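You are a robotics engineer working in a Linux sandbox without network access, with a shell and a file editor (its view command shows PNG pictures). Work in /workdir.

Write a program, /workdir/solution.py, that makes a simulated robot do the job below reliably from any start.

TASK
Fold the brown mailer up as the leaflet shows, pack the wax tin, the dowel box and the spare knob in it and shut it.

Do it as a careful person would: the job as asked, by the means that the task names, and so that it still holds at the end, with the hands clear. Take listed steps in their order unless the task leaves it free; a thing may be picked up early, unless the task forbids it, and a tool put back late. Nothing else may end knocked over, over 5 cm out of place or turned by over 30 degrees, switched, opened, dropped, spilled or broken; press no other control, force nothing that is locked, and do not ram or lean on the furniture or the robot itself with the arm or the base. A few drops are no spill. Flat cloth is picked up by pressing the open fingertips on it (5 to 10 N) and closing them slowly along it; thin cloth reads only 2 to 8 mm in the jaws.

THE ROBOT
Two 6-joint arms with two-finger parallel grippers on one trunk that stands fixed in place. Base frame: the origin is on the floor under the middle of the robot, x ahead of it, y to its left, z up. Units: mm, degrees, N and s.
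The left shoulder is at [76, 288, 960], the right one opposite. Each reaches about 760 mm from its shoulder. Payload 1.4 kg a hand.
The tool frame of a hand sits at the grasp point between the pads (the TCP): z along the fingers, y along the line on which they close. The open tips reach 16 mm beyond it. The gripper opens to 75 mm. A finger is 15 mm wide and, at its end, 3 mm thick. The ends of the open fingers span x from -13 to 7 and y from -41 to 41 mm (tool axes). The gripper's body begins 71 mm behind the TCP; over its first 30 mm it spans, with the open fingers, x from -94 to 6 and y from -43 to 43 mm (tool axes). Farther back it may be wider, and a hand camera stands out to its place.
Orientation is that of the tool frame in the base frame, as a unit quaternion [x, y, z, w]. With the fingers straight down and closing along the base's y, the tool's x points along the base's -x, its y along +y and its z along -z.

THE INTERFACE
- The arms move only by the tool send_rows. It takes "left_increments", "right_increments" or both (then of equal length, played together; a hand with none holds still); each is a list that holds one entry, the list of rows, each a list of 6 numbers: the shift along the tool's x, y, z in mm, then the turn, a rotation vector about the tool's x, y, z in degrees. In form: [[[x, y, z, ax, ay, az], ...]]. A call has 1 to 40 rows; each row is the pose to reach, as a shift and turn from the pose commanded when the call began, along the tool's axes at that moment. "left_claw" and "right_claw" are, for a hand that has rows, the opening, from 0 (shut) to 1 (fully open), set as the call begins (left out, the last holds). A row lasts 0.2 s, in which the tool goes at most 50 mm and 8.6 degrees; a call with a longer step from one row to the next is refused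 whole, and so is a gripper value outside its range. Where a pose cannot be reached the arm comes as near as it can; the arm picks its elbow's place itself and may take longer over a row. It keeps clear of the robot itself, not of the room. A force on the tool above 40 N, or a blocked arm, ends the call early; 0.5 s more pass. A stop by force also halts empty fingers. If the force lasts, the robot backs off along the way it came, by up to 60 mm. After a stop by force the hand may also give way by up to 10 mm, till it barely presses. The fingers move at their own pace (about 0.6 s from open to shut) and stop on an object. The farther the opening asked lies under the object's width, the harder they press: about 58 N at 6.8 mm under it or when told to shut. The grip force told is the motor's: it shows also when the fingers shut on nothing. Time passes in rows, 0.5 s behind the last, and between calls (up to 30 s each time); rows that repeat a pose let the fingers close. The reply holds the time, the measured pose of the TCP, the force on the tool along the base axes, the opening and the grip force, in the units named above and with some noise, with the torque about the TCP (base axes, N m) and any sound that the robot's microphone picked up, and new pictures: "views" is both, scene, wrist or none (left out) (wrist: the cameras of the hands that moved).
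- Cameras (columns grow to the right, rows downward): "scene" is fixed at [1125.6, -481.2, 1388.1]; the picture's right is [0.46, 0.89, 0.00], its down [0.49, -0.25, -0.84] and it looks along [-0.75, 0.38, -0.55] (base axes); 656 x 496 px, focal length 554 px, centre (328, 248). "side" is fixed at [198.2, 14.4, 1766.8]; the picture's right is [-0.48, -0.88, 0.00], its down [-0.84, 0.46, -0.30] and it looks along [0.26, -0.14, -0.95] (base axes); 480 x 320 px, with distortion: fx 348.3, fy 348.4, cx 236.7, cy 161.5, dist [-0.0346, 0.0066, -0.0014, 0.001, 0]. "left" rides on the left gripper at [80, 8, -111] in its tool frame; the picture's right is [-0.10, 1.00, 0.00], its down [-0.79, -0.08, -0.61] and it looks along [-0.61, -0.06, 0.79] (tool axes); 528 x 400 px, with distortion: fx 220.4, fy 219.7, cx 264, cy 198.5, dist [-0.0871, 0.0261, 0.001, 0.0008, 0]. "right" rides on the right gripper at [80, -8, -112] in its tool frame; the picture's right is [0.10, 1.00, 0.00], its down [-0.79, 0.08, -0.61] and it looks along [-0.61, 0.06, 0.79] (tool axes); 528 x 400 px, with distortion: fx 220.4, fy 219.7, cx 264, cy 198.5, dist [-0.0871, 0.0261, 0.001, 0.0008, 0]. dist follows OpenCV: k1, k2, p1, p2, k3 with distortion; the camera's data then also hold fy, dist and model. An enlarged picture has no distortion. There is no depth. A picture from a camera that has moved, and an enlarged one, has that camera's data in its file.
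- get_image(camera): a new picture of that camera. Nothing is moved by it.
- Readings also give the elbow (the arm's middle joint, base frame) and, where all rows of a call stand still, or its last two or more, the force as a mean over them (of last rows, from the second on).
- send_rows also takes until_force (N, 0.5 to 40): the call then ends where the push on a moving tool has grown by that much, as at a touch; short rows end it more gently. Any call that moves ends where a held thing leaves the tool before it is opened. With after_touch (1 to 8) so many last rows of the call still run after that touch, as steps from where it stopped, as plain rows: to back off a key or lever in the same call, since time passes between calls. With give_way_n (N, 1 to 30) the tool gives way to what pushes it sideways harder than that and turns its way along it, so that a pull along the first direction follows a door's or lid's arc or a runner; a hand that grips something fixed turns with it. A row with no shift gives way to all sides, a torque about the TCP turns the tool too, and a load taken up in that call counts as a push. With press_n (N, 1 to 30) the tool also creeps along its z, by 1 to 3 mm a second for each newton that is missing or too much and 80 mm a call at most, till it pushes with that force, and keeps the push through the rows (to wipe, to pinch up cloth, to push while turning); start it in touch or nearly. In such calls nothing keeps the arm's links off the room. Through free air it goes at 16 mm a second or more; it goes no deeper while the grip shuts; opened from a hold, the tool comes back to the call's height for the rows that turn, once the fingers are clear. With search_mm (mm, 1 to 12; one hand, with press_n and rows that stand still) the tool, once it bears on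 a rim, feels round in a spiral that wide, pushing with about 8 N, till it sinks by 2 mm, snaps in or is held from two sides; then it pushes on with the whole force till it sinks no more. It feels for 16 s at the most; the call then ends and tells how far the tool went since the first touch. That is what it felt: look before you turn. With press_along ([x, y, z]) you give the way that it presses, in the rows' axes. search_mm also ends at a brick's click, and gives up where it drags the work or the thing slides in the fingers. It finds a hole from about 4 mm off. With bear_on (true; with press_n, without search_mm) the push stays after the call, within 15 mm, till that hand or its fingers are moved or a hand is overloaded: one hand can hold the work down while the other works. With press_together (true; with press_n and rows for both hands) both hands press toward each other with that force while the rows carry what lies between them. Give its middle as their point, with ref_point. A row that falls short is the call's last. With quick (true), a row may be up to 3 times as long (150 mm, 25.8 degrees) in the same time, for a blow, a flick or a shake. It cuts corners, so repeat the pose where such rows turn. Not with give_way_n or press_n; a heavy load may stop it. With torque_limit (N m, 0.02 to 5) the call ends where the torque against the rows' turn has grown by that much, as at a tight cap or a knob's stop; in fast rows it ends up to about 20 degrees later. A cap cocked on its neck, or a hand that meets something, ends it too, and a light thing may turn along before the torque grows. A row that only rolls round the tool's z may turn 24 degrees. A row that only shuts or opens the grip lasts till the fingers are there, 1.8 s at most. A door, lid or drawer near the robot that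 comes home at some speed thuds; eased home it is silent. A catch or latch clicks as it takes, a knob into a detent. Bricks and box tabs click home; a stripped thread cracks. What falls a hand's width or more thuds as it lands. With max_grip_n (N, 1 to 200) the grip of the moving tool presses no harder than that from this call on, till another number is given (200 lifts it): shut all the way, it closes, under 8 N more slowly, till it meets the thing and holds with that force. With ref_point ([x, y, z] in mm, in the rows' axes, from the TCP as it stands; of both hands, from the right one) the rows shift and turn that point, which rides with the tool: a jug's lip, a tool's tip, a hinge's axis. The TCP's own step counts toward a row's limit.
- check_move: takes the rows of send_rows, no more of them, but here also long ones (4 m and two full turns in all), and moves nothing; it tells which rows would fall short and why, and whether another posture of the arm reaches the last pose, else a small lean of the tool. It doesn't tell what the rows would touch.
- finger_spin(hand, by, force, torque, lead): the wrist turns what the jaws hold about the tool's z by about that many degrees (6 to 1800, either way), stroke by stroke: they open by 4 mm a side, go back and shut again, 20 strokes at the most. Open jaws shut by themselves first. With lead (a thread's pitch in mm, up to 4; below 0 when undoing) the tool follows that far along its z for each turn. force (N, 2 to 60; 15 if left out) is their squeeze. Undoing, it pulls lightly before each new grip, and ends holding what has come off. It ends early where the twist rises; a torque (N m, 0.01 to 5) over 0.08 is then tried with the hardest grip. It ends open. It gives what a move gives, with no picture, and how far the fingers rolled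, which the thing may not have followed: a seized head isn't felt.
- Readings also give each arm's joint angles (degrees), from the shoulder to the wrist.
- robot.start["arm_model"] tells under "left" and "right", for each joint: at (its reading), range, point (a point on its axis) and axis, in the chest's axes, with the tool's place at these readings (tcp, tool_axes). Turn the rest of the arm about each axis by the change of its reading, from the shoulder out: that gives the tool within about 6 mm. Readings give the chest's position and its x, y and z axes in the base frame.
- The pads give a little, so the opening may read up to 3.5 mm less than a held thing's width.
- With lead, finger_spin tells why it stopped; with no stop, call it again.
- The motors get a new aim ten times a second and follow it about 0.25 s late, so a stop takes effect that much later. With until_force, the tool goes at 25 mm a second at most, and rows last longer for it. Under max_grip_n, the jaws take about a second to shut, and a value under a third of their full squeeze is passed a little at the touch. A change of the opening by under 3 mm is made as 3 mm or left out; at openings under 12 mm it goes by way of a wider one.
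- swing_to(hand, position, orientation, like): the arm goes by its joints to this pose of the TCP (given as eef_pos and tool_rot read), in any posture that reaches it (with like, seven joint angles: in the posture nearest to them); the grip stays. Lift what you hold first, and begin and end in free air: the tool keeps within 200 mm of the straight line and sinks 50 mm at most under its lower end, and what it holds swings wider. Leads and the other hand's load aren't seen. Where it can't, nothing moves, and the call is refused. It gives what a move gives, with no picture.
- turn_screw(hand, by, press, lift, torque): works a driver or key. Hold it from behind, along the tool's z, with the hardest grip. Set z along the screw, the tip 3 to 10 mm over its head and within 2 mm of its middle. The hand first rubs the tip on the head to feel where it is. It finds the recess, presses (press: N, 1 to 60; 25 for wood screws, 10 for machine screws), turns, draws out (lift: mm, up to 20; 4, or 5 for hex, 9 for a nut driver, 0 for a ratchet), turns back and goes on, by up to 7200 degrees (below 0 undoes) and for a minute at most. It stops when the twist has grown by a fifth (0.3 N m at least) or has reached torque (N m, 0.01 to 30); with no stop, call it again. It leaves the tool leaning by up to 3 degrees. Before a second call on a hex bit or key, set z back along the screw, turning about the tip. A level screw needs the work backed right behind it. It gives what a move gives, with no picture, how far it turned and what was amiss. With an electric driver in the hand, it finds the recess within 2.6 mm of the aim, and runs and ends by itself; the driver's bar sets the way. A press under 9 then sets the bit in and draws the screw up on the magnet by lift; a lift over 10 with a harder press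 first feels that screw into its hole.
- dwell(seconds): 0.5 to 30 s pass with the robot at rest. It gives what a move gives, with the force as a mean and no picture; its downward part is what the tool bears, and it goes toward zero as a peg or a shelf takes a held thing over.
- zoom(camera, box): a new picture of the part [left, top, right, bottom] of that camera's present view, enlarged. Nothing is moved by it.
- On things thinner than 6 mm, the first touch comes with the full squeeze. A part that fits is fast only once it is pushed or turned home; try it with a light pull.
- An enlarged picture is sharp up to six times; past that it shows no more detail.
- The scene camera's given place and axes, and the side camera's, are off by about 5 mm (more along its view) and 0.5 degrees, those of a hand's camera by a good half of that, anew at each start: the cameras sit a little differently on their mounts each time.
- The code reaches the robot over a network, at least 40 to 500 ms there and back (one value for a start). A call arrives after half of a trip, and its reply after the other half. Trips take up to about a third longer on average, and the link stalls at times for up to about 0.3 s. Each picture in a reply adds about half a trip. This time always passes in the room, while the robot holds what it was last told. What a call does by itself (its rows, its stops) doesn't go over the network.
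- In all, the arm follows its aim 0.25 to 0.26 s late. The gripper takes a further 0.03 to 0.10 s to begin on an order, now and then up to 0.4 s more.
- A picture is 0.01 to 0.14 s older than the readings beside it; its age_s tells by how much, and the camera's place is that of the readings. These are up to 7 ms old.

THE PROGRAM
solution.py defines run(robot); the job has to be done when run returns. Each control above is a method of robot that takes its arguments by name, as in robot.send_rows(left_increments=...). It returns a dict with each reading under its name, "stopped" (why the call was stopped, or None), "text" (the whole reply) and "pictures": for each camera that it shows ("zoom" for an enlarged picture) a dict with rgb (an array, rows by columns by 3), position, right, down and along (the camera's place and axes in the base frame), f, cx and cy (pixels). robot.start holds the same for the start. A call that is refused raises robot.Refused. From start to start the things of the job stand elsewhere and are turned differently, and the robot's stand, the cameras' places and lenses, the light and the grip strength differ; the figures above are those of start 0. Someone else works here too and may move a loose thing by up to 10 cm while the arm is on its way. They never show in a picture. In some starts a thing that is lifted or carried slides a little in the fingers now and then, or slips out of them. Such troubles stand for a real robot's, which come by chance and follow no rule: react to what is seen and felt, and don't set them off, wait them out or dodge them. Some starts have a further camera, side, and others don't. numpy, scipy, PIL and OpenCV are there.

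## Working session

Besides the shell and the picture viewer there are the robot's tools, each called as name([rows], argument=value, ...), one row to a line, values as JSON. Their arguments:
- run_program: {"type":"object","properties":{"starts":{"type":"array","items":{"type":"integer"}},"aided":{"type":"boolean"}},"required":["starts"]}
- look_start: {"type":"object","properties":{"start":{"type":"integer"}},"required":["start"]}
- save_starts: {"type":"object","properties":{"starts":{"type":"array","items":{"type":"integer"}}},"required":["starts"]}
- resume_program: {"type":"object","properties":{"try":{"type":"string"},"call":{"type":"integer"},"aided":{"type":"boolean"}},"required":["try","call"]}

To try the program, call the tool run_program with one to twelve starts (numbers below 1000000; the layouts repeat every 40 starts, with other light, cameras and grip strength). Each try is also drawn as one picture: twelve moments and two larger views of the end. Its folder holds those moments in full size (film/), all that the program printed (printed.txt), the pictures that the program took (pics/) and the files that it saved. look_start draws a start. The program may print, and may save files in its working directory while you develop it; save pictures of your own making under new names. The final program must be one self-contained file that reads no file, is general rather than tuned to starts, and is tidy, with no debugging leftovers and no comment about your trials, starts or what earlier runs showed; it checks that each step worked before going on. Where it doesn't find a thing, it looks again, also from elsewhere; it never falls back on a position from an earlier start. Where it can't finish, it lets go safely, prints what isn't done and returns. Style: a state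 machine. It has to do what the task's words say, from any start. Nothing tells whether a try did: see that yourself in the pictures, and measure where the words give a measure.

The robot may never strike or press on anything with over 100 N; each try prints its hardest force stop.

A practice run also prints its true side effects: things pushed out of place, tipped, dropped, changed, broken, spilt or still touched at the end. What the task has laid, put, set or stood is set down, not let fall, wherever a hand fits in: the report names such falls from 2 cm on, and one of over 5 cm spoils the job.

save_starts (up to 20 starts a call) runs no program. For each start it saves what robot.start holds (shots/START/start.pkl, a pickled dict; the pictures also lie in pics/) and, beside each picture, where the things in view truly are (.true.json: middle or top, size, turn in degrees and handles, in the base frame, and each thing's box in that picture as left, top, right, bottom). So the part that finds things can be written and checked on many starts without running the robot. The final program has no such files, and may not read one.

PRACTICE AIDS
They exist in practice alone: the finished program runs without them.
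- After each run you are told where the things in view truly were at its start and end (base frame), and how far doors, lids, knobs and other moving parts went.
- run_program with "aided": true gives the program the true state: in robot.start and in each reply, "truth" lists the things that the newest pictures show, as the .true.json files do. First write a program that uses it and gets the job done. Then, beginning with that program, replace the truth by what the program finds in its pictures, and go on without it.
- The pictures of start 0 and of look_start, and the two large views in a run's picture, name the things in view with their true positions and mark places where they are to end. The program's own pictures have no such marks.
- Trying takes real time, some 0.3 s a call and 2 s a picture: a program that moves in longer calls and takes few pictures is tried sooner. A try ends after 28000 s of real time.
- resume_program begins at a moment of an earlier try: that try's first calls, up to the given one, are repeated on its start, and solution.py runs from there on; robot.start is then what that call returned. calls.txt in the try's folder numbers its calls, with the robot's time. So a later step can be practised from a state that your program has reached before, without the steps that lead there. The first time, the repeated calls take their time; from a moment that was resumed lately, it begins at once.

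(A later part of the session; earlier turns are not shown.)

```bash
cd /workdir; cat src/30_steps.py
```

```text
# ------------------------------------------------------------------ folding

PRY_X = 30  # where along the front wall the first fold is made
HUB = (0, 46)  # the middle of the flat blank
SPOTS = [(side * x, y) for side in (1, -1) for x, y in (
    (180, 28), (180, -28), (124, 0), (115, 80), (115, -80), (55, -82), (60, 82), (105, 178), (45, 242), (60, 150),
    (60, 0))]
HOVER = 45  # the height from which fingertips come down on the flat blank
SETTING = 8  # seconds for which a crease is held, to take its set
HOLD_X, HOLD_LEAN = 56, 20  # where the helping hand holds the front wall, and how it leans
GRIP_DEPTH = 28  # how far from its crease the fingertips hold the front wall


def side_of(box, hand):
    """The sign of the mailer's x on this hand's side of the robot."""
    return 1 if box.axes[1, 0] * OUTWARD[hand] > 0 else -1


def bearing(side, degrees):
    """A bearing that is given for the mailer's +x side, mirrored to this side."""
    return degrees if side > 0 else 180 - degrees


def on_front(box, x, angle, side, lean=0, crease=(-56, .8), force=np.zeros(3), depth=GRIP_DEPTH):
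    """The hand in the plane of the front wall, when that stands at this angle."""
    return Aim(box.at(x, crease[0] - depth * cos(angle), crease[1] + depth * sin(angle)),
               box.hand(side * lean, angle - 90, bearing(side, 0)), force)


def take_front(rig, hand, box, x, angle, lean=0):
    """Pinches the front wall from above, sets it upright and tells how high it is held."""
    side = side_of(box, hand)
    for slant in (angle, (angle + 90) / 2, 90):
        astride = on_front(box, x, angle, side, lean, depth=GRIP_DEPTH + 2)
        astride = astride._replace(axes=on_front(box, x, slant, side, lean).axes)
        above = astride._replace(at=astride.at - 65 * astride.axes[:, 2])
        if rig.reaches(hand, [above, astride]) > 6 and (above.at - 180 * above.axes[:, 2])[0] > 190:
            break
    rig.swing(hand, above._replace(at=above.at + 15 * Z), 55)
    rig.go(hand, above, astride)
    rig.grip(hand, 0)
    rig.go(hand, on_front(box, x, 90, side, lean), on_front(box, x, 90, side, lean, force=8 * Z), hold=1)
    depth = box.local(rig.here(hand).at)[2] - .8
    rig.goal[hand] = on_front(box, x, 90, side, lean, depth=depth)
    return depth


def let_go(rig, hand, width=25):
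    """Opens the jaws and draws the fingers up and back."""
    rig.go(hand, rig.goal[hand]._replace(force=np.zeros(3)), width=width, hold=2, max_grip_n=200)
    rig.shift(hand, 65 * unit(Z - rig.goal[hand].axes[:, 2]))


def press_down(rig, hand, at, axes, width, force=14, height=90):
    rig.swing(hand, Aim(at + height * Z, axes), width)
    rig.go(hand, *[Aim(at + gap * Z, axes) for gap in (20, 9, 4, 0)], Aim(at, axes, force * Z))


def lift_off(rig, hand, height=90):
    rig.go(hand, rig.goal[hand]._replace(force=np.zeros(3)),
           rig.goal[hand]._replace(at=rig.goal[hand].at + height * Z, force=np.zeros(3)))


def drag(rig, places, touches, press=10):
    """Slides the flat blank through these places under a fingertip of each hand."""
    ways = {}
    for hand, (spot, axes) in touches.items():
        points = [place.at(*spot, 1.6) for place in places]
        steps = np.diff(points, axis=0)
        ways[hand] = [Aim(point, axes, press * (Z - .55 * step / max(np.linalg.norm(step), 2)))
                      for point, step in zip(points[1:], steps)] + [Aim(points[-1], axes, press * Z)]
        press_down(rig, hand, points[0], axes, 0, press, HOVER)
    rig.move(ways, step=15)
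    rig.move({hand: [way[-1]._replace(force=np.zeros(3)), Aim(way[-1].at + HOVER * Z, way[-1].axes)]
              for hand, way in ways.items()})


# A fingertip on a spot of the blank, and the balls that hold its arm at some places of a slide.
Touch = namedtuple('Touch', 'spot axes middles radii')


def touch_at(rig, hand, spot, places, edge):
    """A way for the hand to stay on that spot of the blank through these places, or None."""
    track = np.array([place.at(*spot) for place in places])
    if track[:, 0].min() < max(edge + 18, 205) or (track[:, 1] * OUTWARD[hand]).min() < -160:
        return None
    for camera, lean in ((125, 0), (125, 15), (100, 10), (150, 22)):
        axes = leaning(camera * OUTWARD[hand], lean)
        postures, margin = rig.postures(hand, [Aim(at, axes) for at in (*track, *(track[[0, -1]] + HOVER * Z))])
        if margin > 9 and min(rig.room(hand, q, 0, rig.obstacles[rig.obstacles[:, 2] > TABLE + 15]).min()
                              for q in postures) > 12:
            middles, radii = zip(*[rig.arms[hand].balls(q, 0) for q in postures])
            return Touch(spot, axes, middles, radii[0])
    return None


def plan_drag(rig, box, goal, edge):
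    """The longest slide toward the goal for which both hands find a spot on the blank."""
    turn = wrap(goal.yaw - box.yaw)
    for share in (1, .7, .5, .35, .2):
        swept = turn * share
        if abs(swept) > 70:
            continue
        hub = goal.at(*HUB)
        if abs(turn) > 30:
            hub[0] = edge + 110
        first = box.at(*HUB)
        places = between(box, placed(HUB, first + (hub - first) * min(1, 1.5 * share), box.yaw + 1.1 * swept), HUB)
        some = places[::max(1, len(places) // 3)] + places[-1:]
        left, right = ([touch for spot in SPOTS if (touch := touch_at(rig, hand, spot, some, edge))] for hand in HANDS)
        pairs = [(np.linalg.norm(np.subtract(a.spot, b.spot)), a, b) for a in left for b in right
                 if all((cdist(*middles) - a.radii - b.radii[:, None]).min() > 25
                        for middles in zip(b.middles, a.middles))]
        apart, a, b = max(pairs, key=lambda pair: pair[0], default=(0, None, None))
        if apart > 250:
            return places, {LEFT: a[:2], RIGHT: b[:2]}
    raise Trouble('the hands find no hold on the blank')


def between(start, end, spot=(0, 0)):
    """Places from start to end, over which that spot of the mailer goes straight."""
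    turn, first, last = wrap(end.yaw - start.yaw), start.at(*spot), end.at(*spot)
    count = 2 + int(max(abs(turn) / 6, np.linalg.norm(last - first) / 15))
    return [placed(spot, first + (last - first) * share, start.yaw + turn * share)
            for share in np.linspace(0, 1, count)]


def placed(spot, at, yaw):
    """The place that has this spot of the mailer at that point."""
    return Place(*(at[:2] - (spin(yaw * Z) @ vec(*spot, 0))[:2]), yaw)


def pry_front(rig, hand, box):
    """Clamps the flat front wall between its crease and its edge and levers the edge up."""
    side = side_of(box, hand)
    tilted = lambda lean: box.hand(0, lean, bearing(side, 0))
    press_down(rig, hand, box.at(side * PRY_X, -74, .8), tilted(-2), OPEN, 24)
    rig.grip(hand, 0, force=14, hold=5)
    inner = vec(0, -side * rig.width(hand) / 2, 16)
    pivot = rig.here(hand, inner).at * vec(1, 1, 0) + box.at(0, 0, 1.6) * Z
    for lean in (0, 10, 17, 24, 31, 40):
        rig.go(hand, Aim(pivot, tilted(lean), 28 * Z, inner), turn=4)
        if rig.width(hand) < 40:
            break
    rig.go(hand, Aim(pivot + 12 * Z, tilted(lean), point=inner), width=OPEN)
    rig.go(hand, Aim(box.at(side * PRY_X, -80, 60), tilted(0)))


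def push_front_up(rig, hand, box):
    """One finger holds the base down while the other pushes the half raised wall over."""
    side = side_of(box, hand)
    tilted = lambda lean: box.hand(0, lean, bearing(side, 0))
    press_down(rig, hand, box.at(side * PRY_X, -74, .8), tilted(0), OPEN, 21)
    rig.grip(hand, 0, force=7, hold=5)
    inner = vec(0, -side * rig.width(hand) / 2, 16)
    pivot = rig.here(hand, inner).at * vec(1, 1, 0) + box.at(0, 0, 1.6) * Z
    rig.go(hand, *[Aim(pivot, tilted(lean), 24 * Z, inner) for lean in (2, 25)], turn=4)
    rig.go(hand, Aim(pivot, tilted(38), 24 * Z, inner), max_grip_n=16, width=0, turn=4, hold=4)
    tip = rig.here(hand).at
    rig.go(hand, Aim(tip + 3 * Z, tilted(38)), Aim(tip + 3 * Z, tilted(0)))
    rig.go(hand, Aim(tip + box.along(0, -6, 20), tilted(0)), width=45)
    lift_off(rig, hand, 50)


def fold_back(rig, hand, box, depth):
    """Tips the base, by the held front wall, over the back wall and down again."""
    side, helper = side_of(box, hand), OTHER[hand]

    def tipped(base, wall, press=0., spring=0., away=0.):
        crease = 56 - away - 112 * cos(min(base, 130)), .8 + 112 * sin(base)
        return on_front(box, side * PRY_X, wall, side, crease=crease, depth=depth,
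                        force=box.axes @ spin(-base * X) @ vec(0, -press, -spring))

    press_down(rig, helper, box.at(-side * 72, 94, 1.6), box.hand(-side * 38, 25, bearing(-side, 0)), 0, 14)
    rig.go(hand, tipped(15, 90, 0, 1), tipped(30, 90, 0, 1), tipped(45, 90, 1, 2), tipped(60, 90, 3, 3),
           tipped(75, 90, 5, 3), tipped(90, 93, 8, 3), tipped(107, 102, 10, 3))
    spring = 3
    for _ in range(2):
        spring += rig.insist(hand, box.along(0, sin(107), cos(107)))
        depth -= (rig.here(hand).at - rig.goal[hand].at) @ rig.goal[hand].axes[:, 2]
        rig.go(hand, tipped(107, 102, 10, spring))
    pin = rig.goal[helper]._replace(force=np.zeros(3))
    rig.go(helper, *[pin._replace(at=pin.at + box.along(-side * out, back, up))
                     for out, back, up in ((0, 0, 0), (10, 5, 20), (130, 30, 60), (250, 30, 120))])
    rig.park(helper)
    for base, wall, press in ((118, 112, 8), (130, 120, 5), (140, 125, 3), (146, 127, 2)):
        rig.go(hand, tipped(base, wall, press, spring))
        spring += rig.insist(hand, box.along(0, sin(base), cos(base)))
    rig.dwell(2.5 * SETTING)
    rig.go(hand, *[tipped(base, wall, away=away) for base, wall, away in (
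        (135, 125, 0), (120, 120, 10), (105, 112, 25), (90, 105, 45), (70, 105, 45), (50, 105, 45), (35, 105, 30),
        (18, 105, 12), (0, 110, 0), (0, 90, 0))])


def carry(rig, hand, box, to):
    """Slides the mailer by the held front wall toward another place, and tells where it has got to."""
    aim = rig.goal[hand]
    at, axes = box.local(aim.at) + 2.5 * Z, box.axes.T @ aim.axes
    rig.go(hand, *[Aim(place.at(*at), place.axes @ axes) for place in between(box, to)[1:]])
    return placed(at[:2], rig.here(hand).at, to.yaw)


def pin_side(rig, hand, box):
    """Holds the flat side panel on this hand's side down."""
    side = side_of(box, hand)
    press_down(rig, hand, box.at(side * 168, -3, 1.6), box.hand(side * 35, 0, bearing(side, 0)), OPEN, 18)


def crease_front(rig, hand, box, angle, peak=149):
    """Pushes the front wall well over, so that it springs back to upright."""
    side = side_of(box, hand)
    inward = lambda wall: box.along(0, sin(wall), cos(wall))

    def outside(wall, push=0.):
        return Aim(box.at(side * 26, -56 - 38 * cos(wall), .8 + 38 * sin(wall)) - 4.5 * inward(wall),
                   box.hand(side * 18, np.interp(wall, (50, 110), (-22, -5)), bearing(side, 0)), -push * inward(wall))

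    way = [outside(wall, np.interp(wall, (angle, angle + 50), (0, 4.5))) for wall in np.linspace(angle, peak, 10)]
    before = way[0]._replace(at=way[0].at + box.along(0, -26))
    rig.swing(hand, before._replace(at=before.at + 70 * Z), 0)
    rig.go(hand, before, *way)
    for _ in range(2):
        rig.insist(hand, inward(peak))
    rig.dwell(SETTING)
    rig.go(hand, outside(130), outside(110), outside(90), outside(75), outside(75)._replace(at=outside(75).at + 70 * Z))


def fold_ear(rig, hand, box, end, wall):
    """Hooks a finger behind the ear at this end (+1 is the back) and pushes it well round.

    At the back the jaws stand open, which keeps the hand's body in front of the lid's wing.
    """
    side = side_of(box, hand)
    width, forward = (60, 10) if end > 0 else (0, 0)

    def behind(angle, reach=39, gap=3, height=23):
        crease = 56 + height * cos(wall) / sin(wall)
        at = box.at(side * (93.4 + reach * cos(angle) + gap * sin(angle)),
                    end * (crease - reach * sin(angle) + gap * cos(angle)), height)
        axes = box.hand(side * np.interp(angle, (20, 90), (48, 43)), -forward, bearing(side, 0))
        return Aim(at, axes, point=vec(0, -side * width / 2, 16))

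    hook = behind(0, 37, 15)
    beside = hook._replace(at=hook.at + box.along(side * 40, 0, 5))
    rig.swing(hand, beside._replace(at=beside.at + box.along(side * 10, -end * 10, 45)), width)
    rig.go(hand, beside, hook, *[behind(angle) for angle in np.linspace(10, 152, 10)])
    rig.dwell(SETTING)
    rig.go(hand, *[behind(angle) for angle in (125, 105, 85, 65)],
           behind(65)._replace(at=behind(65).at + box.along(side * 60, 0, 30)))


def hold_front(rig, hand, box, angle):
    """Takes the front wall near this hand's end of it, out of the other hand's way."""
    return take_front(rig, hand, box, side_of(box, hand) * HOLD_X, angle, HOLD_LEAN)


def holding(box, hand, depth, angle):
    side = side_of(box, hand)
    return on_front(box, side * HOLD_X, angle, side, HOLD_LEAN, depth=depth)


def hold_back_upright(rig, hand, box, wall, angle):
    """Pinches the back ear on this hand's side and turns the back wall upright by it."""
    side, crease = side_of(box, hand), box.at(0, 56, .8)

    def turned(aim, by):
        turn = spin(box.along(by, 0))
        return Aim(crease + turn @ (aim.at - crease), turn @ aim.axes)

    astride = lambda y, z: turned(Aim(box.at(side * 93.4, y, z), box.hand(0, -44, bearing(side, -90))), wall - 90)
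    rig.swing(hand, astride(0, 95), 40)
    rig.go(hand, astride(12, 62), astride(28, 24), hold=1)
    rig.grip(hand, 0)
    held = rig.here(hand)
    rig.go(hand, *[turned(held, by) for by in np.linspace(0, angle - wall, 4)], hold=1)


def hold_side(rig, hand, box):
    """Clamps both ears, or the finished wall, on this hand's side, which holds the mailer and its long walls."""
    side = side_of(box, hand)
    astride = lambda y, z, force=0: Aim(box.at(side * 93.4, y, z), box.hand(0, -38, bearing(side, -90)), force * Z)
    rig.swing(hand, astride(0, 95), 44)
    rig.go(hand, astride(4, 65), astride(7, 17), hold=1)
    rig.grip(hand, 0)
    rig.go(hand, astride(7, 17, 6))


def at_side(box, hand, x, z, outward, offset, forward=34):
    """The hand at the side wall, leaning outward, with the point that lies so far toward its inner finger at x, z."""
    side = side_of(box, hand)
    return Aim(box.at(side * x, -14, z), box.hand(side * outward, -forward, bearing(side, -90)),
               point=vec(0, side * offset, 16))


def raise_side(rig, hand, box):
    """The other hand tips the mailer, and this one gets under the flat side panel and pushes it up and over."""
    side, helper, tip = side_of(box, hand), OTHER[hand], partial(at_side, box, hand)
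    level = rig.goal[helper]
    edge, roll = box.at(-side * 95.7, 0), spin(box.along(0, -side * 24))
    rig.swing(hand, tip(235, 110, 62, 0, 10), 0)
    rig.go(helper, Aim(edge + roll @ (level.at - edge), roll @ level.axes, level.force))
    rig.go(hand, tip(225, 50, 65, 0, 10), tip(152, 44, 65, 0, 12))
    rig.move({hand: [tip(134, 42, 60, 0, 20)], helper: [level]})
    rig.go(hand, tip(122, 48, 50, 0, 28), tip(112, 56, 40, 0))
    rig.go(hand, tip(108, 64, 35, 15), tip(101, 76, 30, 15), width=30)
    rig.go(hand, tip(87, 78, 27, 15), tip(76, 70, 25, 15), tip(71, 57, 22, 15), step=12)


def raise_side_again(rig, hand, box):
    """One finger pushes the half rolled side wall upright, and the other then presses its inner part down."""
    tip = partial(at_side, box, hand)
    rig.swing(hand, tip(190, 90, 55, -23, 20), 46)
    rig.go(hand, tip(175, 30, 55, -23, 20), tip(130, 30, 55, -23, 26), tip(100, 37, 52, -23), step=15)
    rig.go(hand, tip(99, 42, 36, -23), step=12)
    rig.go(hand, tip(71, 57, 22, 15), width=30, step=6, turn=4)


def latch_side(rig, hand, box):
    """Presses the inner wall down and pinches it home. Tells whether its tabs were heard to go in."""
    tip, clicks = partial(at_side, box, hand), rig.clicks
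    rig.go(hand, tip(70, 42, 10, 15), tip(71, 24, 0, 15), step=12)
    rig.go(hand, tip(93, 23, 0, 0), width=0, step=4, hold=3, max_grip_n=200)
    for grip, height in ((12, 18), (8, 14), (5, 10)):
        if rig.clicks < clicks + 2:
            rig.go(hand, tip(93, height, 0, 0)._replace(force=12 * Z), width=0, step=2, hold=3, max_grip_n=grip)
    let_go(rig, hand)
    return rig.clicks > clicks


# ------------------------------------------------------------------ packing

LOW, OVER_WALLS = 34, 78  # the heights at which things are carried
ACROSS = {TIN: 52, DOWELS: 38, KNOB: 34}  # the width by which each thing is gripped
BERTHS = {KNOB: (-2, -22, 20), TIN: (-36, 13, 35), DOWELS: (43, -2, 29)}  # x, y and the hand's lean


# A way to hold a thing: the hand, the bearing of its camera, its lean and the thing's width in its jaws.
Grasp = namedtuple('Grasp', 'hand camera lean across')


def body(name, place):
    """Points on the rim of the thing's top."""
    rim = grid((-30, -15, 0, 15, 30), (-19, 0, 19)) if name == DOWELS else rings(ACROSS[name] / 2)
    return np.array([place.at(x, y, 20) for x, y in rim])


def over(at, grasp, height):
    return Aim(vec(*at[:2], TABLE + height), leaning(grasp.camera, grasp.lean))


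def ease(rig, at, grasp, obstacles):
    """How freely the hand gets at a thing in this way: the least of its margins, in degrees and mm."""
    postures, margin = rig.postures(grasp.hand, [over(at, grasp, 6), over(at, grasp, OVER_WALLS)])
    if margin < 3:
        return margin - 100
    middles, radii = rig.arms[grasp.hand].balls(postures[0], OPEN)
    above = (middles[:, 2] - radii)[len(FINGER_BALLS) * 2:].min() - TABLE
    return min(margin, above, *[rig.room(grasp.hand, q, OPEN, obstacles).min() + 5 for q in postures], 25)


def best_grasp(rig, name, place, obstacles, leans, endwise=False):
    """The easiest way to take the thing with one of these leans, the first of them preferred, and its ease."""
    hand = LEFT if place.origin[1] > 0 else RIGHT
    if name == DOWELS:
        ways = [(place.yaw + turn, 60 if turn % 180 else 38) for turn in range(0, 360, 90 if endwise else 180)]
    else:
        ways = [(camera * OUTWARD[hand], ACROSS[name]) for camera in range(45, 230, 15)]
    grasps = [Grasp(hand, camera, lean, across) for camera, across in ways for lean in leans]
    eases = [ease(rig, place.origin, grasp, obstacles) for grasp in grasps]
    best = np.argmax([value - abs(grasp.lean - leans[0]) / 8 - abs(wrap(grasp.camera - 150 * OUTWARD[hand])) / 30
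                      for grasp, value in zip(grasps, eases)])
    return grasps[best], eases[best]


def pick_up(rig, at, grasp):
    """Takes the thing under the hand and lifts it."""
    rig.go(grasp.hand, over(at, grasp, LOW - 6), over(at, grasp, 6), step=15)
    rig.grip(grasp.hand, 0, 14, hold=5)
    if abs(rig.width(grasp.hand) + 1 - grasp.across) > 7:
        raise Trouble('the jaws missed the thing')
    rig.loaded.add(grasp.hand)
    rig.go(grasp.hand, over(at, grasp, LOW))


def set_down(rig, at, grasp):
    """Lowers the held thing onto the point under it and lets go."""
    hand, floor = grasp.hand, at[2] - TABLE
    if rig.width(hand) < grasp.across - 12:
        raise Trouble('the thing has slipped out of the jaws')
    rig.go(hand, over(at, grasp, rig.goal[hand].at[2] - TABLE), over(at, grasp, floor + 13), over(at, grasp, floor + 5))
    rig.loaded.discard(hand)
    rig.grip(hand, grasp.across + 8, hold=2)
    rig.go(hand, over(at, grasp, OVER_WALLS))


# ------------------------------------------------------------------ shutting

def on_lid(box, tilt, x, along, inward=0.):
    """A point beside the lid, which is that far on its way from upright to shut."""
    return box.at(x, 55.5 - along * sin(tilt) - inward * cos(tilt), 54.9 + along * cos(tilt) - inward * sin(tilt))


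def on_tuck(box, hand, tilt, lean, press=0., shear=0., reach=26, x=45):
    """The hand astride the tuck flap, which leans forward by that much."""
    side = side_of(box, hand)
    return Aim(on_lid(box, tilt, side * x, 109.5) + box.along(0, -reach * sin(lean), reach * cos(lean)),
               box.axes @ spin(lean * X) @ spin(side * 34 * Y) @ upright(bearing(side, 0)),
               box.along(0, -press * sin(tilt) - shear * cos(tilt), press * cos(tilt) - shear * sin(tilt)))


def take_tuck(rig, hand, box, lid):
    """Pinches the tuck flap and holds the mailer down by it, with the lid upright."""
    lean = max(lid, 0)
    rig.swing(hand, on_tuck(box, hand, lid, lean + 12, reach=45, x=150), 60)
    rig.go(hand, on_tuck(box, hand, lid, lean + 5, reach=35, x=100), on_tuck(box, hand, lid, lean))
    rig.grip(hand, 0)
    rig.go(hand, on_tuck(box, hand, 0, 0, 4))


def leave_tuck(rig, hand, box):
    rig.go(hand, on_tuck(box, hand, 0, 0), width=40, hold=2)
    rig.go(hand, on_tuck(box, hand, 0, 5, reach=35, x=100), on_tuck(box, hand, 0, 15, reach=45, x=170))


def fold_wing(rig, hand, box, peak=150):
    """Pushes the wing on this hand's side well round, so that it springs back to square."""
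    side, helper = side_of(box, hand), OTHER[hand]

    def behind(angle, reach=33, gap=3, push=0.):
        at = on_lid(box, 0, side * (87.4 + reach * cos(angle) + gap * sin(angle)), 76,
                    reach * sin(angle) - gap * cos(angle))
        heading = np.interp(angle, (60, 150), (0, 30))
        return Aim(at, box.axes @ spin(-side * heading * Z) @ spin(side * 60 * Y) @ upright(bearing(side, 0)),
                   push * box.along(side * sin(angle), cos(angle)))

    rig.swing(hand, behind(0, 95, 22), 0)
    held = rig.goal[helper]
    way = [behind(angle, push=min(3, 1 + angle / 60)) for angle in np.linspace(10, peak, 10)]
    rig.go(hand, behind(0, 33, 22))
    rig.move({hand: way, helper: [held._replace(force=held.force - aim.force) for aim in way]}, step=15)
    rig.dwell(SETTING)
    rig.move({hand: [behind(angle) for angle in (130, 110, 90, 70)] + [behind(70, 33, 60)], helper: [held]})


def crease_tuck(rig, hand, box):
    """Turns the held tuck flap forward, and then the lid a little."""
    helper = OTHER[hand]
    take_front(rig, helper, box, side_of(box, helper) * 62, 88, 32)
    rig.go(helper, rig.goal[helper]._replace(force=6 * Z))
    rig.go(hand, *[on_tuck(box, hand, -.62 * lean, lean, 0, .5 + lean / 60) for lean in np.linspace(12, 74, 7)])
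    rig.dwell(SETTING)
    rig.go(hand, *[on_tuck(box, hand, tilt, lean) for tilt, lean in ((-25, 70), (-8, 64), (10, 64), (2, 66))])
    rig.go(hand, width=30, hold=2)
    rig.shift(hand, box.along(side_of(box, hand) * 110, -10, 5))
    let_go(rig, helper)


def tuck_in(rig, hand, box, lid, tuck):
    """Draws the lid down with one finger on it and one on its flap, which goes in behind the front wall.

    The other hand stands behind the mailer and keeps it from sliding off.
    """
    side, helper, width = side_of(box, hand), OTHER[hand], 50

    def astride(tilt, angle, gap=1., drag=0., reach=30, x=18):
        at = on_lid(box, tilt, side * x, 109.5 + reach * cos(angle) + gap * sin(angle),
                    reach * sin(angle) - gap * cos(angle))
        push = max(0, angle - tuck + 8) / 18 * (gap < 5)
        return Aim(at, box.hand(side * 35, min(0, 50 - tilt), bearing(side, 0)),
                   box.axes @ spin((tilt + angle) * X) @ vec(0, push, -drag), vec(5, side * width / 2, 16))

    def on_top(tilt, along, lean, opening=width, press=2.):
        return Aim(on_lid(box, tilt, side * 18, along, -1), box.hand(side * 35, -lean, bearing(side, 0)), press * Z,
                   vec(5, -side * opening / 2, 16))

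    def backing(x, y, z, force=np.zeros(3)):
        return Aim(box.at(-side * x, y, z), box.hand(-side * 52, 20 if x < 100 else 8, bearing(-side, 0)), force)

    rig.swing(hand, astride(lid, tuck, 30, x=170), width)
    rig.go(hand, astride(lid, tuck, 25), astride(lid, tuck),
           *[astride(tilt, tuck + tilt / 5) for tilt in np.linspace(lid + 8, 47, 4)], step=15)
    rig.swing(helper, backing(150, 80, 72), 0)
    rig.go(helper, backing(40, 72, 60), backing(12, 68, 44), backing(12, 59, 44))
    way = [astride(tilt, angle, drag=drag) for tilt, angle, drag in (
        (47, 85, .2), (48, 98, .5), (50, 108, .8), (53, 114, 1), (60, 114, 1.3), (67, 114, 1.3), (74, 112, 1.3))]
    for part in (way[:2], way[2:4], way[4:]):
        rig.move({hand: part, helper: [backing(12, 59, 44, -aim.force * vec(1, 1, 0)) for aim in part]}, step=8, hold=1)
    rig.move({hand: [on_top(77, 62, 14), on_top(81, 62, 3)], helper: [backing(12, 60, 44)]}, step=8, turn=4)
    rig.go(helper, backing(12, 66, 44), backing(150, 80, 72))
    rig.go(hand, on_top(83, 76, 0, OPEN), on_top(90, 78, 0, OPEN), on_top(90, 78, 0, OPEN, 12), width=OPEN, step=8)
    rig.dwell(3)
    lift_off(rig, hand)
```

```bash
cd /workdir; cat src/20_sight.py src/22_mailer.py
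```

```text
# ------------------------------------------------------------------ pictures

CARD_TINT = .17  # by how much the card is browner than the table
GREY_TINT = -.12  # what is less brown than this is neither card nor table


def grid(*ranges):
    """All combinations of the values in these ranges, one in each row."""
    return np.stack(np.meshgrid(*ranges, indexing='ij'), -1).reshape(-1, len(ranges))


def around(middle, reach, step):
    count = int(np.ceil(reach / step))
    return middle + step * np.arange(-count, count + 1)


def ramp(values, zero, one):
    return np.clip((values - zero) / (one - zero), 0, 1)


def sample(image, pixels, outside=0.):
    """The image's values at these pixels."""
    flat = pixels.reshape(-1, 2).astype(np.float32)
    rows = np.concatenate([flat, np.zeros((-len(flat) % 1024, 2), np.float32)]).reshape(-1, 1024, 2)
    values = cv2.remap(image, rows, None, cv2.INTER_LINEAR, borderValue=outside)
    return values.ravel()[:len(flat)].reshape(pixels.shape[:-1])


class Sight:
    """An undistorted picture, whose colours are told as logarithms against the table's."""

    def __init__(self, camera, picture, table_tint=None):
        self.camera, self.position = camera, vec(*picture['position'])
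        self.axes = Rotation.from_matrix(np.array([picture[axis] for axis in ('right', 'down', 'along')]).T).as_matrix()
        self.lens = np.array([[picture['f'], 0, picture['cx'] - .5],
                              [0, picture.get('fy', picture['f']), picture['cy'] - .5], [0, 0, 1]])
        rgb = cv2.undistort(np.ascontiguousarray(picture['rgb']), self.lens, vec(*picture.get('dist', [0] * 5)))
        red, green, blue = cv2.split(np.log(cv2.GaussianBlur(rgb.astype(np.float32), (0, 0), .8) + 4))
        light, red, yellow = (red + green + blue) / 3, red - green, green - blue
        tint = 1.5 * red + .5 * yellow
        self.table_tint = self.commonest_tint(tint, light) if table_tint is None else table_tint
        table = (abs(tint - self.table_tint) < .04) & (light > 3.8)
        self.light, self.red, self.yellow = (
            image - (float(np.median(image[table])) if table.any() else 0.) for image in (light, red, yellow))
        self.tint = tint - float(self.table_tint)
        self.card = np.where(self.tint > GREY_TINT, 2 * ramp(self.tint, .04, .13) - 1, np.float32(0))

    def commonest_tint(self, tint, light):
        """The table's tint: that which, together with the card's, covers most of the table."""
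        pixels = self.project(grid(np.arange(320, 660, 6), np.arange(-500, 500, 6), [TABLE]))
        tints = sample(tint, pixels)[sample(light, pixels) > 3.8]
        levels = np.arange(-.1, .8, .005)[:, None]
        count = lambda level: np.exp(-((tints - level) / .025) ** 2).sum(1)
        return levels[np.argmax(count(levels) + .7 * count(levels + CARD_TINT)), 0]

    def nudge(self, by):
        self.position, self.axes = self.position + by[:3], spin(by[3:]) @ self.axes

    def project(self, points):
        rays = (points - self.position) @ (self.axes @ self.lens.T)
        return rays[..., :2] / np.maximum(rays[..., 2:], 1e-3)

    def rays(self, pixels):
        """The lines of sight through these pixels, each 1 mm deep."""
        return np.c_[pixels, np.ones(len(pixels))] @ (self.axes @ np.linalg.inv(self.lens)).T


def sweep(evidence, xs, ys, yaws):
    """The best of these places for a thing, and its score there.

    Each piece of evidence is a sight, an image of it, points of the thing and their weights.
    """
    shifts, best = grid(xs, ys, [TABLE]).astype(np.float32), (-np.inf, None)
    for yaw in yaws:
        turn, scores = spin(yaw * Z), np.zeros(len(shifts))
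        for sight, image, points, weights in evidence:
            matrix = sight.axes @ sight.lens.T
            rays = (((shifts - sight.position) @ matrix).astype(np.float32)[:, None]
                    + (points @ turn.T @ matrix).astype(np.float32))
            scores += sample(image, rays[..., :2] / np.maximum(rays[..., 2:], 1e-3)) @ weights
        if scores.max() > best[0]:
            best = scores.max(), Place(*shifts[np.argmax(scores), :2], yaw)
    return best[1], best[0]


# ------------------------------------------------------------------ seeing the mailer

FRONT, BACK, LID, TUCK = 'front wall', 'back wall', 'lid', 'tuck flap'
FRONT_EAR, BACK_EAR, WING, OUTER, TOP, INNER = 'front ear', 'back ear', 'wing', 'outer wall', 'wall top', 'inner wall'
Panel = namedtuple('Panel', 'parent pivot axis outline')


def cut_panels():
    """The blank's panels, each with its crease. Those that come in pairs are named with their side."""
    def both_sides(half):
        return [(x, y) for x, y in half] + [(-x, y) for x, y in half[::-1]]

    corner = [(61.3 + 22 * cos(angle), 247.2 + 22 * sin(angle)) for angle in range(0, 91, 18)]
    notch = [(11 * cos(angle), 11 * sin(angle) - 109.3) for angle in (0, 45, 80)]
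    ear = [(93.4, 57.7), (143, 57.7), (145.5, 60.5), (145.5, 92), (120, 106), (93.4, 108.5)]
    wing = [(87.4, 216), (133.4, 200), (133.4, 165), (130, 152), (122, 139), (112, 125.5), (100, 115.5), (87.4, 111)]
    panels = {'base': Panel(None, None, None, both_sides([(95.7, -56), (95.7, 56)])),
              FRONT: Panel('base', -56 * Y, -X, both_sides([(93.4, -56), (93.4, -109.3)] + notch)),
              BACK: Panel('base', 56 * Y, X, both_sides([(93.4, 56), (93.4, 110.1)])),
              LID: Panel(BACK, 110.1 * Y, X, both_sides([(87.4, 110.1), (87.4, 219.6)])),
              TUCK: Panel(LID, 219.6 * Y, X, both_sides([(83.3, 219.6)] + corner))}
    for side in (1, -1):
        for name, parent, outline in (
                (FRONT_EAR, FRONT, [(x, -y) for x, y in ear]), (BACK_EAR, BACK, ear), (WING, LID, wing),
                (OUTER, 'base', [(95.7, -56), (149.8, -56), (149.8, 56), (95.7, 56)]),
                (TOP, (OUTER, side), [(149.8, -54), (154.6, -54), (154.6, 54), (149.8, 54)]),
                (INNER, (TOP, side), [(154.6, -53.5), (207.7, -51), (207.7, 51), (154.6, 53.5)])):
            panels[name, side] = Panel(parent, side * outline[0][0] * X, -side * Y, [(side * x, y) for x, y in outline])
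    return panels


class Blank:
    """The flat blank as the cameras need it: a map of its panels and points along their edges."""

    CORNER = vec(-215, -115)

    def __init__(self, spacing=7):
        self.panels = cut_panels()
        self.index = {name: k for k, name in enumerate(self.panels)}
        self.moves = np.eye(len(self.panels))  # which panel goes along with which crease
        self.map = np.full((780, 860), -1, np.int16)
        edges = []
        for k, panel in enumerate(self.panels.values()):
            if panel.parent:
                self.moves[k] += self.moves[self.index[panel.parent]]
            outline = np.array(panel.outline, np.float32)
            cv2.fillPoly(self.map, [np.rint((outline - self.CORNER) * 2).astype(np.int32)], k)
            turning = np.sign(cv2.contourArea(outline, oriented=True))
            for start, end in zip(outline, np.roll(outline, -1, 0)):
                count, (dx, dy) = round(np.linalg.norm(end - start) / spacing), turning * unit(end - start)
                edges += [(k, *(start + (end - start) * (n + .5) / count), 0, dy, -dx, 0) for n in range(count)]
        edges = np.array(edges)
        self.owners, self.points, self.outward = edges[:, 0].astype(int), edges[:, 1:4], edges[:, 4:]

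    def panel_at(self, points):
        cells = np.clip((points[..., :2] - self.CORNER) * 2 + .5, 0, (859, 779)).astype(int)
        return self.map[cells[..., 1], cells[..., 0]]


BLANK = Blank()
Edges = namedtuple('Edges', 'owners points pixels across scale bare')
SLACK = vec(1, 1, 1, .15, .15, .15)  # how far off a calibrated camera may be


class Mailer:
    """What is known of the mailer: x, y and yaw of its base, then the angle of each crease."""

    def __init__(self):
        self.state = np.zeros(2 + len(BLANK.panels))

    def __getitem__(self, crease):
        return self.state[2 + BLANK.index[crease]]

    def __setitem__(self, crease, angle):
        self.state[2 + BLANK.index[crease]] = angle

    @property
    def box(self):
        return Place(*self.state[:3])

    @box.setter
    def box(self, place):
        self.state[:3] = *place.origin[:2], wrap(place.yaw)

    def frames(self):
        """The axes and the origin of the blank's frame, as each panel has carried it along."""
        axes, origins = [self.box.axes], [self.box.at(0, 0, .8)]
        for panel, angle in zip(list(BLANK.panels.values())[1:], self.state[3:]):
            parent, turn = BLANK.index[panel.parent], spin(panel.axis * angle)
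            axes.append(axes[parent] @ turn)
            origins.append(origins[parent] + axes[parent] @ (panel.pivot - turn @ panel.pivot))
        return np.array(axes), np.array(origins)

    def points(self):
        """Points along the panels' edges and on their faces."""
        axes, origins = self.frames()
        points, owners = np.r_[BLANK.points, BLANK.points - 25 * BLANK.outward], np.tile(BLANK.owners, 2)
        keep = np.r_[np.ones(len(BLANK.owners), bool), (BLANK.panel_at(points) == owners)[len(BLANK.owners):]]
        return (origins[owners] + np.einsum('nij,nj->ni', axes[owners], points))[keep]

    @staticmethod
    def cast(frames, eye, rays):
        """The panel that each ray meets first, or -1, and at what depth."""
        axes, origins = frames
        start, local = np.einsum('kij,ki->kj', axes, eye - origins)[:, None], rays @ axes
        depth = -start[..., 2] / (local[..., 2] + 1e-12)
        met = BLANK.panel_at(start + local * depth[..., None]) == np.arange(len(axes))[:, None]
        depth = np.where(met & (depth > 0), depth, np.inf)
        return np.where(np.isfinite(depth.min(0)), depth.argmin(0), -1), depth.min(0)

    def shadow(self, sight, spacing=20):
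        """Points spread over the mailer as it looks from the sight's side, with weight 1, and around it, with -1."""
        way = unit(self.box.origin - sight.position)
        right = unit(np.cross(way, X))
        span = around(0, 320, spacing)
        eye = self.box.origin - 1e4 * way
        rays = self.box.origin + grid(span, span) @ np.array([right, np.cross(way, right)]) - eye
        panel, depth = self.cast(self.frames(), eye, rays)
        depth = np.where(panel >= 0, depth, minimum_filter(depth.reshape(len(span), -1), 3).ravel())
        near = np.isfinite(depth)
        return eye + rays[near] * depth[near, None], np.where(panel[near] >= 0, 1., -1.)

    def edges(self, sight, frames):
        """The points on the panels' edges that the sight should show. Bare ones have no card behind them."""
        owners = BLANK.owners
        axes = frames[0][owners]
        points = frames[1][owners] + np.einsum('nij,nj->ni', axes, BLANK.points)
        outward, normal = np.einsum('nij,nj->ni', axes, BLANK.outward), axes[:, :, 2]
        pixels, toward = sight.project(points), points - sight.position
        along = sight.project(points + np.cross(normal, outward)) - pixels
        across = along[:, ::-1] * (1, -1) / (np.linalg.norm(along, axis=1, keepdims=True) + 1e-9)
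        across *= np.sign(((sight.project(points + outward) - pixels) * across).sum(1, keepdims=True))
        depth = toward @ sight.axes[:, 2]
        facing = abs((toward * normal).sum(1)) / np.linalg.norm(toward, axis=1)
        seen = np.flatnonzero((depth > 40) & (facing > .15) & (pixels > 3).all(1)
                              & (pixels < np.array(sight.tint.shape[::-1]) - 4).all(1))
        owners, points, normal, pixels, across, depth = (
            values[seen] for values in (owners, points, normal, pixels, across, depth))
        scale = sight.lens[0, 0] / depth
        probe = across * np.maximum(2, 2 * scale)[:, None]
        panel, met = self.cast(frames, sight.position, sight.rays(np.r_[pixels - probe / 2, pixels + probe]))
        (inner, outer), (inner_depth, _) = np.split(panel, 2), np.split(met, 2)
        stands_out = (outer < 0) | (abs((frames[0][outer, :, 2] * normal).sum(1)) < cos(20))
        seen = ((inner == owners) | (inner_depth > depth - 1)) & stands_out
        rim = .8 * normal * np.sign(((sight.project(points + normal) - pixels) * across).sum(1, keepdims=True))
        points = points + rim * (outer < 0)[:, None]
        return Edges(owners[seen], points[seen], sight.project(points[seen]), across[seen], scale[seen], outer[seen] < 0)


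def trace(sight, edges, reach):
    """For each edge point: how far off across it the picture has its edge, how clearly, and whether it is hidden."""
    reach = int(max(2, reach * np.median(edges.scale)))
    width = max(3, reach // 3)
    steps = np.arange(-reach - width - 1, reach + width + 2)
    along = edges.across[:, None, ::-1] * (1, -1) * max(1.5, width / 2)
    line = edges.pixels[:, None] + edges.across[:, None] * steps[:, None]
    tint, light = (sample(image, np.array([line - along, line, line + along]), -2.).mean(0)
                   for image in (sight.tint, sight.light))

    def sides(profile):
        windows = np.lib.stride_tricks.sliding_window_view(profile, width, 1).mean(2)
        return windows[:, :-width - 1], windows[:, width + 1:]

    (tint_in, tint_out), (light_in, light_out) = sides(tint), sides(light)
    robot = ((tint_out < GREY_TINT) & (light_out < -.35)) | (light_out < -1.5)
    contrast = np.where(edges.bare[:, None], (tint_in - tint_out) / CARD_TINT,
                        abs(light_in - light_out) / .2 * (tint_out > CARD_TINT / 2))
    contrast = contrast * ((tint_in > CARD_TINT / 2) & ~robot)
    before, peak, after = contrast[:, :-2], contrast[:, 1:-1], contrast[:, 2:]
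    steps = np.arange(-reach, reach + 1)
    clarity = np.minimum(peak, 1) * ((peak >= before) & (peak >= after)) * np.exp(-.5 * (steps / reach) ** 2)
    best = np.arange(len(clarity)), clarity.argmax(1)
    fraction = .5 * (before - after)[best] / np.minimum((before - 2 * peak + after)[best], -1e-6)
    hidden = (tint_in[:, 1] < GREY_TINT) | robot[:, -2]
    return steps[best[1]] + np.clip(fraction, -.5, .5), clarity[best], hidden


def agreement(mailer, sights, reach=2.5):
    """Edge by edge, how well the sights bear the mailer out (about -1 to 1), and the panel that it belongs to."""
    frames, votes, owners = mailer.frames(), [np.zeros(0)], [np.zeros(0, int)]
    for sight in sights:
        edges = mailer.edges(sight, frames)
        if len(edges.owners):
            _, clarity, hidden = trace(sight, edges, reach)
            clear = ramp(clarity, .15, .55)
            votes.append(np.where(edges.bare, 2 * clear - 1, clear - .3)[~hidden])
            owners.append(edges.owners[~hidden])
    return np.concatenate(votes), np.concatenate(owners)


def cover(mailer, sights):
    """The area of card that the mailer covers in the sights, less that of table, in square mm."""
    axes, origins = mailer.frames()
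    corners = [origins[k] + np.array(panel.outline) @ axes[k, :, :2].T for k, panel in enumerate(BLANK.panels.values())]
    area = 0
    for sight in sights:
        mask = np.zeros(sight.card.shape, np.uint8)
        for outline in corners:
            cv2.fillPoly(mask, [np.clip(sight.project(outline) * 8, -2e4, 2e4).astype(np.int32)], 1, shift=3)
        scale = sight.lens[0, 0] / np.linalg.norm(origins[0] - sight.position)
        area += cv2.mean(sight.card, mask)[0] * cv2.countNonZero(mask) / scale ** 2
    return area


def misfit(mailer, sight, reach):
    """The offsets of the edges in pixels, their weights, and how they go with the mailer's state and the camera's."""
    axes, origins = frames = mailer.frames()
    edges = mailer.edges(sight, frames)
    if not len(edges.owners):
        return np.zeros(0), np.zeros(0), np.zeros((0, len(mailer.state) + 6))
    offsets, clarity, _ = trace(sight, edges, reach)
    pull = np.stack([((sight.project(edges.points + axis) - edges.pixels) * edges.across).sum(1)
                     for axis in (X, Y, Z)], 1)
    turning = lambda pivot: np.cross(edges.points - pivot, pull) * RAD
    slopes = [pull[:, 0], pull[:, 1], turning(origins[0]) @ Z]
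    for k, panel in list(enumerate(BLANK.panels.values()))[1:]:
        slopes.append(turning(origins[k] + axes[k] @ panel.pivot) @ axes[k] @ panel.axis * BLANK.moves[edges.owners, k])
    spread = np.maximum(.5, max(.5, reach / 3) * edges.scale)
    weights = ramp(clarity, .2, .7) * np.where(edges.bare, 1, .5)
    return offsets / spread, weights, np.c_[np.array(slopes).T, -pull, -turning(sight.position)] / spread[:, None]


def fit(mailer, sights, spread, slack, reaches):
    """Draws the mailer, and the cameras as far as their slack lets them, to the edges in the sights.

    Spread is the doubt in each part of the mailer's state. Returns the information on all that was fitted.
    """
    size = len(mailer.state)
    prior = 1 / np.r_[spread, np.tile(slack, len(sights))] ** 2
    moved = np.zeros(len(prior))
    for reach in reaches:
        parts = [misfit(mailer, sight, reach) for sight in sights]
        offsets, weights, slopes = (np.concatenate(values) for values in zip(*parts))
        slopes = np.c_[slopes[:, :size], block_diag(*[part[2][:, size:] for part in parts])]
        step = np.zeros(len(prior))
        for tolerance in (4, 3, 2, 1.5, 1.5, 1.5):
            trust = weights / (1 + ((offsets - slopes @ step) / tolerance) ** 2) ** 2 / 5
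            information = slopes.T @ (slopes * trust[:, None])
            step = np.linalg.solve(information + np.diag(prior), slopes.T @ (trust * offsets) - prior * moved)
        moved += step
        mailer.state += step[:size]
        for sight, by in zip(sights, step[size:].reshape(-1, 6)):
            sight.nudge(by)
    return information


def find_roughly(mailer, sights, reach, turn):
    """Puts the mailer where, within that reach and turn, it covers the card best."""
    evidence = []
    for sight in sights:
        points, weights = mailer.shadow(sight)
        evidence.append((sight, sight.card, mailer.box.local(points), weights))
    while max(reach, 3 * turn) > 8:
        step, (x, y, yaw) = min(14, max(reach, 3 * turn) / 5), mailer.state[:3]
        mailer.box, _ = sweep(evidence, around(x, reach, step), around(y, reach, step), around(yaw, turn, step / 2))
        reach, turn = step, step / 2


def aim_roughly(mailer, sight, turn):
    """Turns the sight, by so much at most about each axis, so that the mailer covers the card best."""
    points, weights = mailer.shadow(sight, 14)
    turns = grid(*[around(0, turn, 1.5)] * 3)
    turned = sight.position + (points - sight.position) @ Rotation.from_rotvec(turns, degrees=True).as_matrix()
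    sight.nudge(np.r_[0, 0, 0, turns[np.argmax(sample(sight.card, sight.project(turned)) @ weights)]])


def find_crease(mailer, sights, crease, low, high):
    """Sets the crease to the angle between low and high that the sights bear out best."""
    length = 160 if crease in (BACK, LID) else 50
    angles = np.linspace(low, high, 2 + int((high - low) * RAD * length / 4.5))
    scores = []
    for mailer[crease] in angles:
        scores.append(agreement(mailer, sights, 3)[0].sum() + cover(mailer, sights) / 50)
    mailer[crease] = angles[np.argmax(scores)]


def find_anywhere(mailer, sights, slack):
    """Searches the table for the mailer, whose creases are known. Its outline looks alike from several sides."""
    found = []
    for yaw in range(0, 360, 60):
        trial, views = copy.deepcopy(mailer), [copy.copy(sight) for sight in sights]
        trial.box = Place(420, 0, yaw)
        find_roughly(trial, views, 280, 30)
        fit(trial, views, doubt(30, .1), slack, (16, 10, 6, 4))
        found.append((agreement(trial, views)[0].sum(), trial.box))
    mailer.box = max(found, key=lambda pair: pair[0])[1]


def doubt(place, creases):
    return np.r_[place, place, place / 3, np.full(len(BLANK.panels) - 1, creases)]


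def track(mailer, sights, reach, creases):
    """Finds the mailer within that reach of where it is thought to be, and these creases within their ranges.

    Returns how well the sights then agree with it.
    """
    for reach in (reach, 15) if creases else (reach,):
        find_roughly(mailer, sights, reach, reach / 3)
        fit(mailer, sights, doubt(15, 1), SLACK, (8, 5, 3))
        for crease, span in creases.items():
            find_crease(mailer, sights, crease, *span)
    fit(mailer, sights, doubt(10, 4), SLACK, (5, 3, 2, 2))
    votes, _ = agreement(mailer, sights)
    return votes.sum() / (len(votes) + 20)
```

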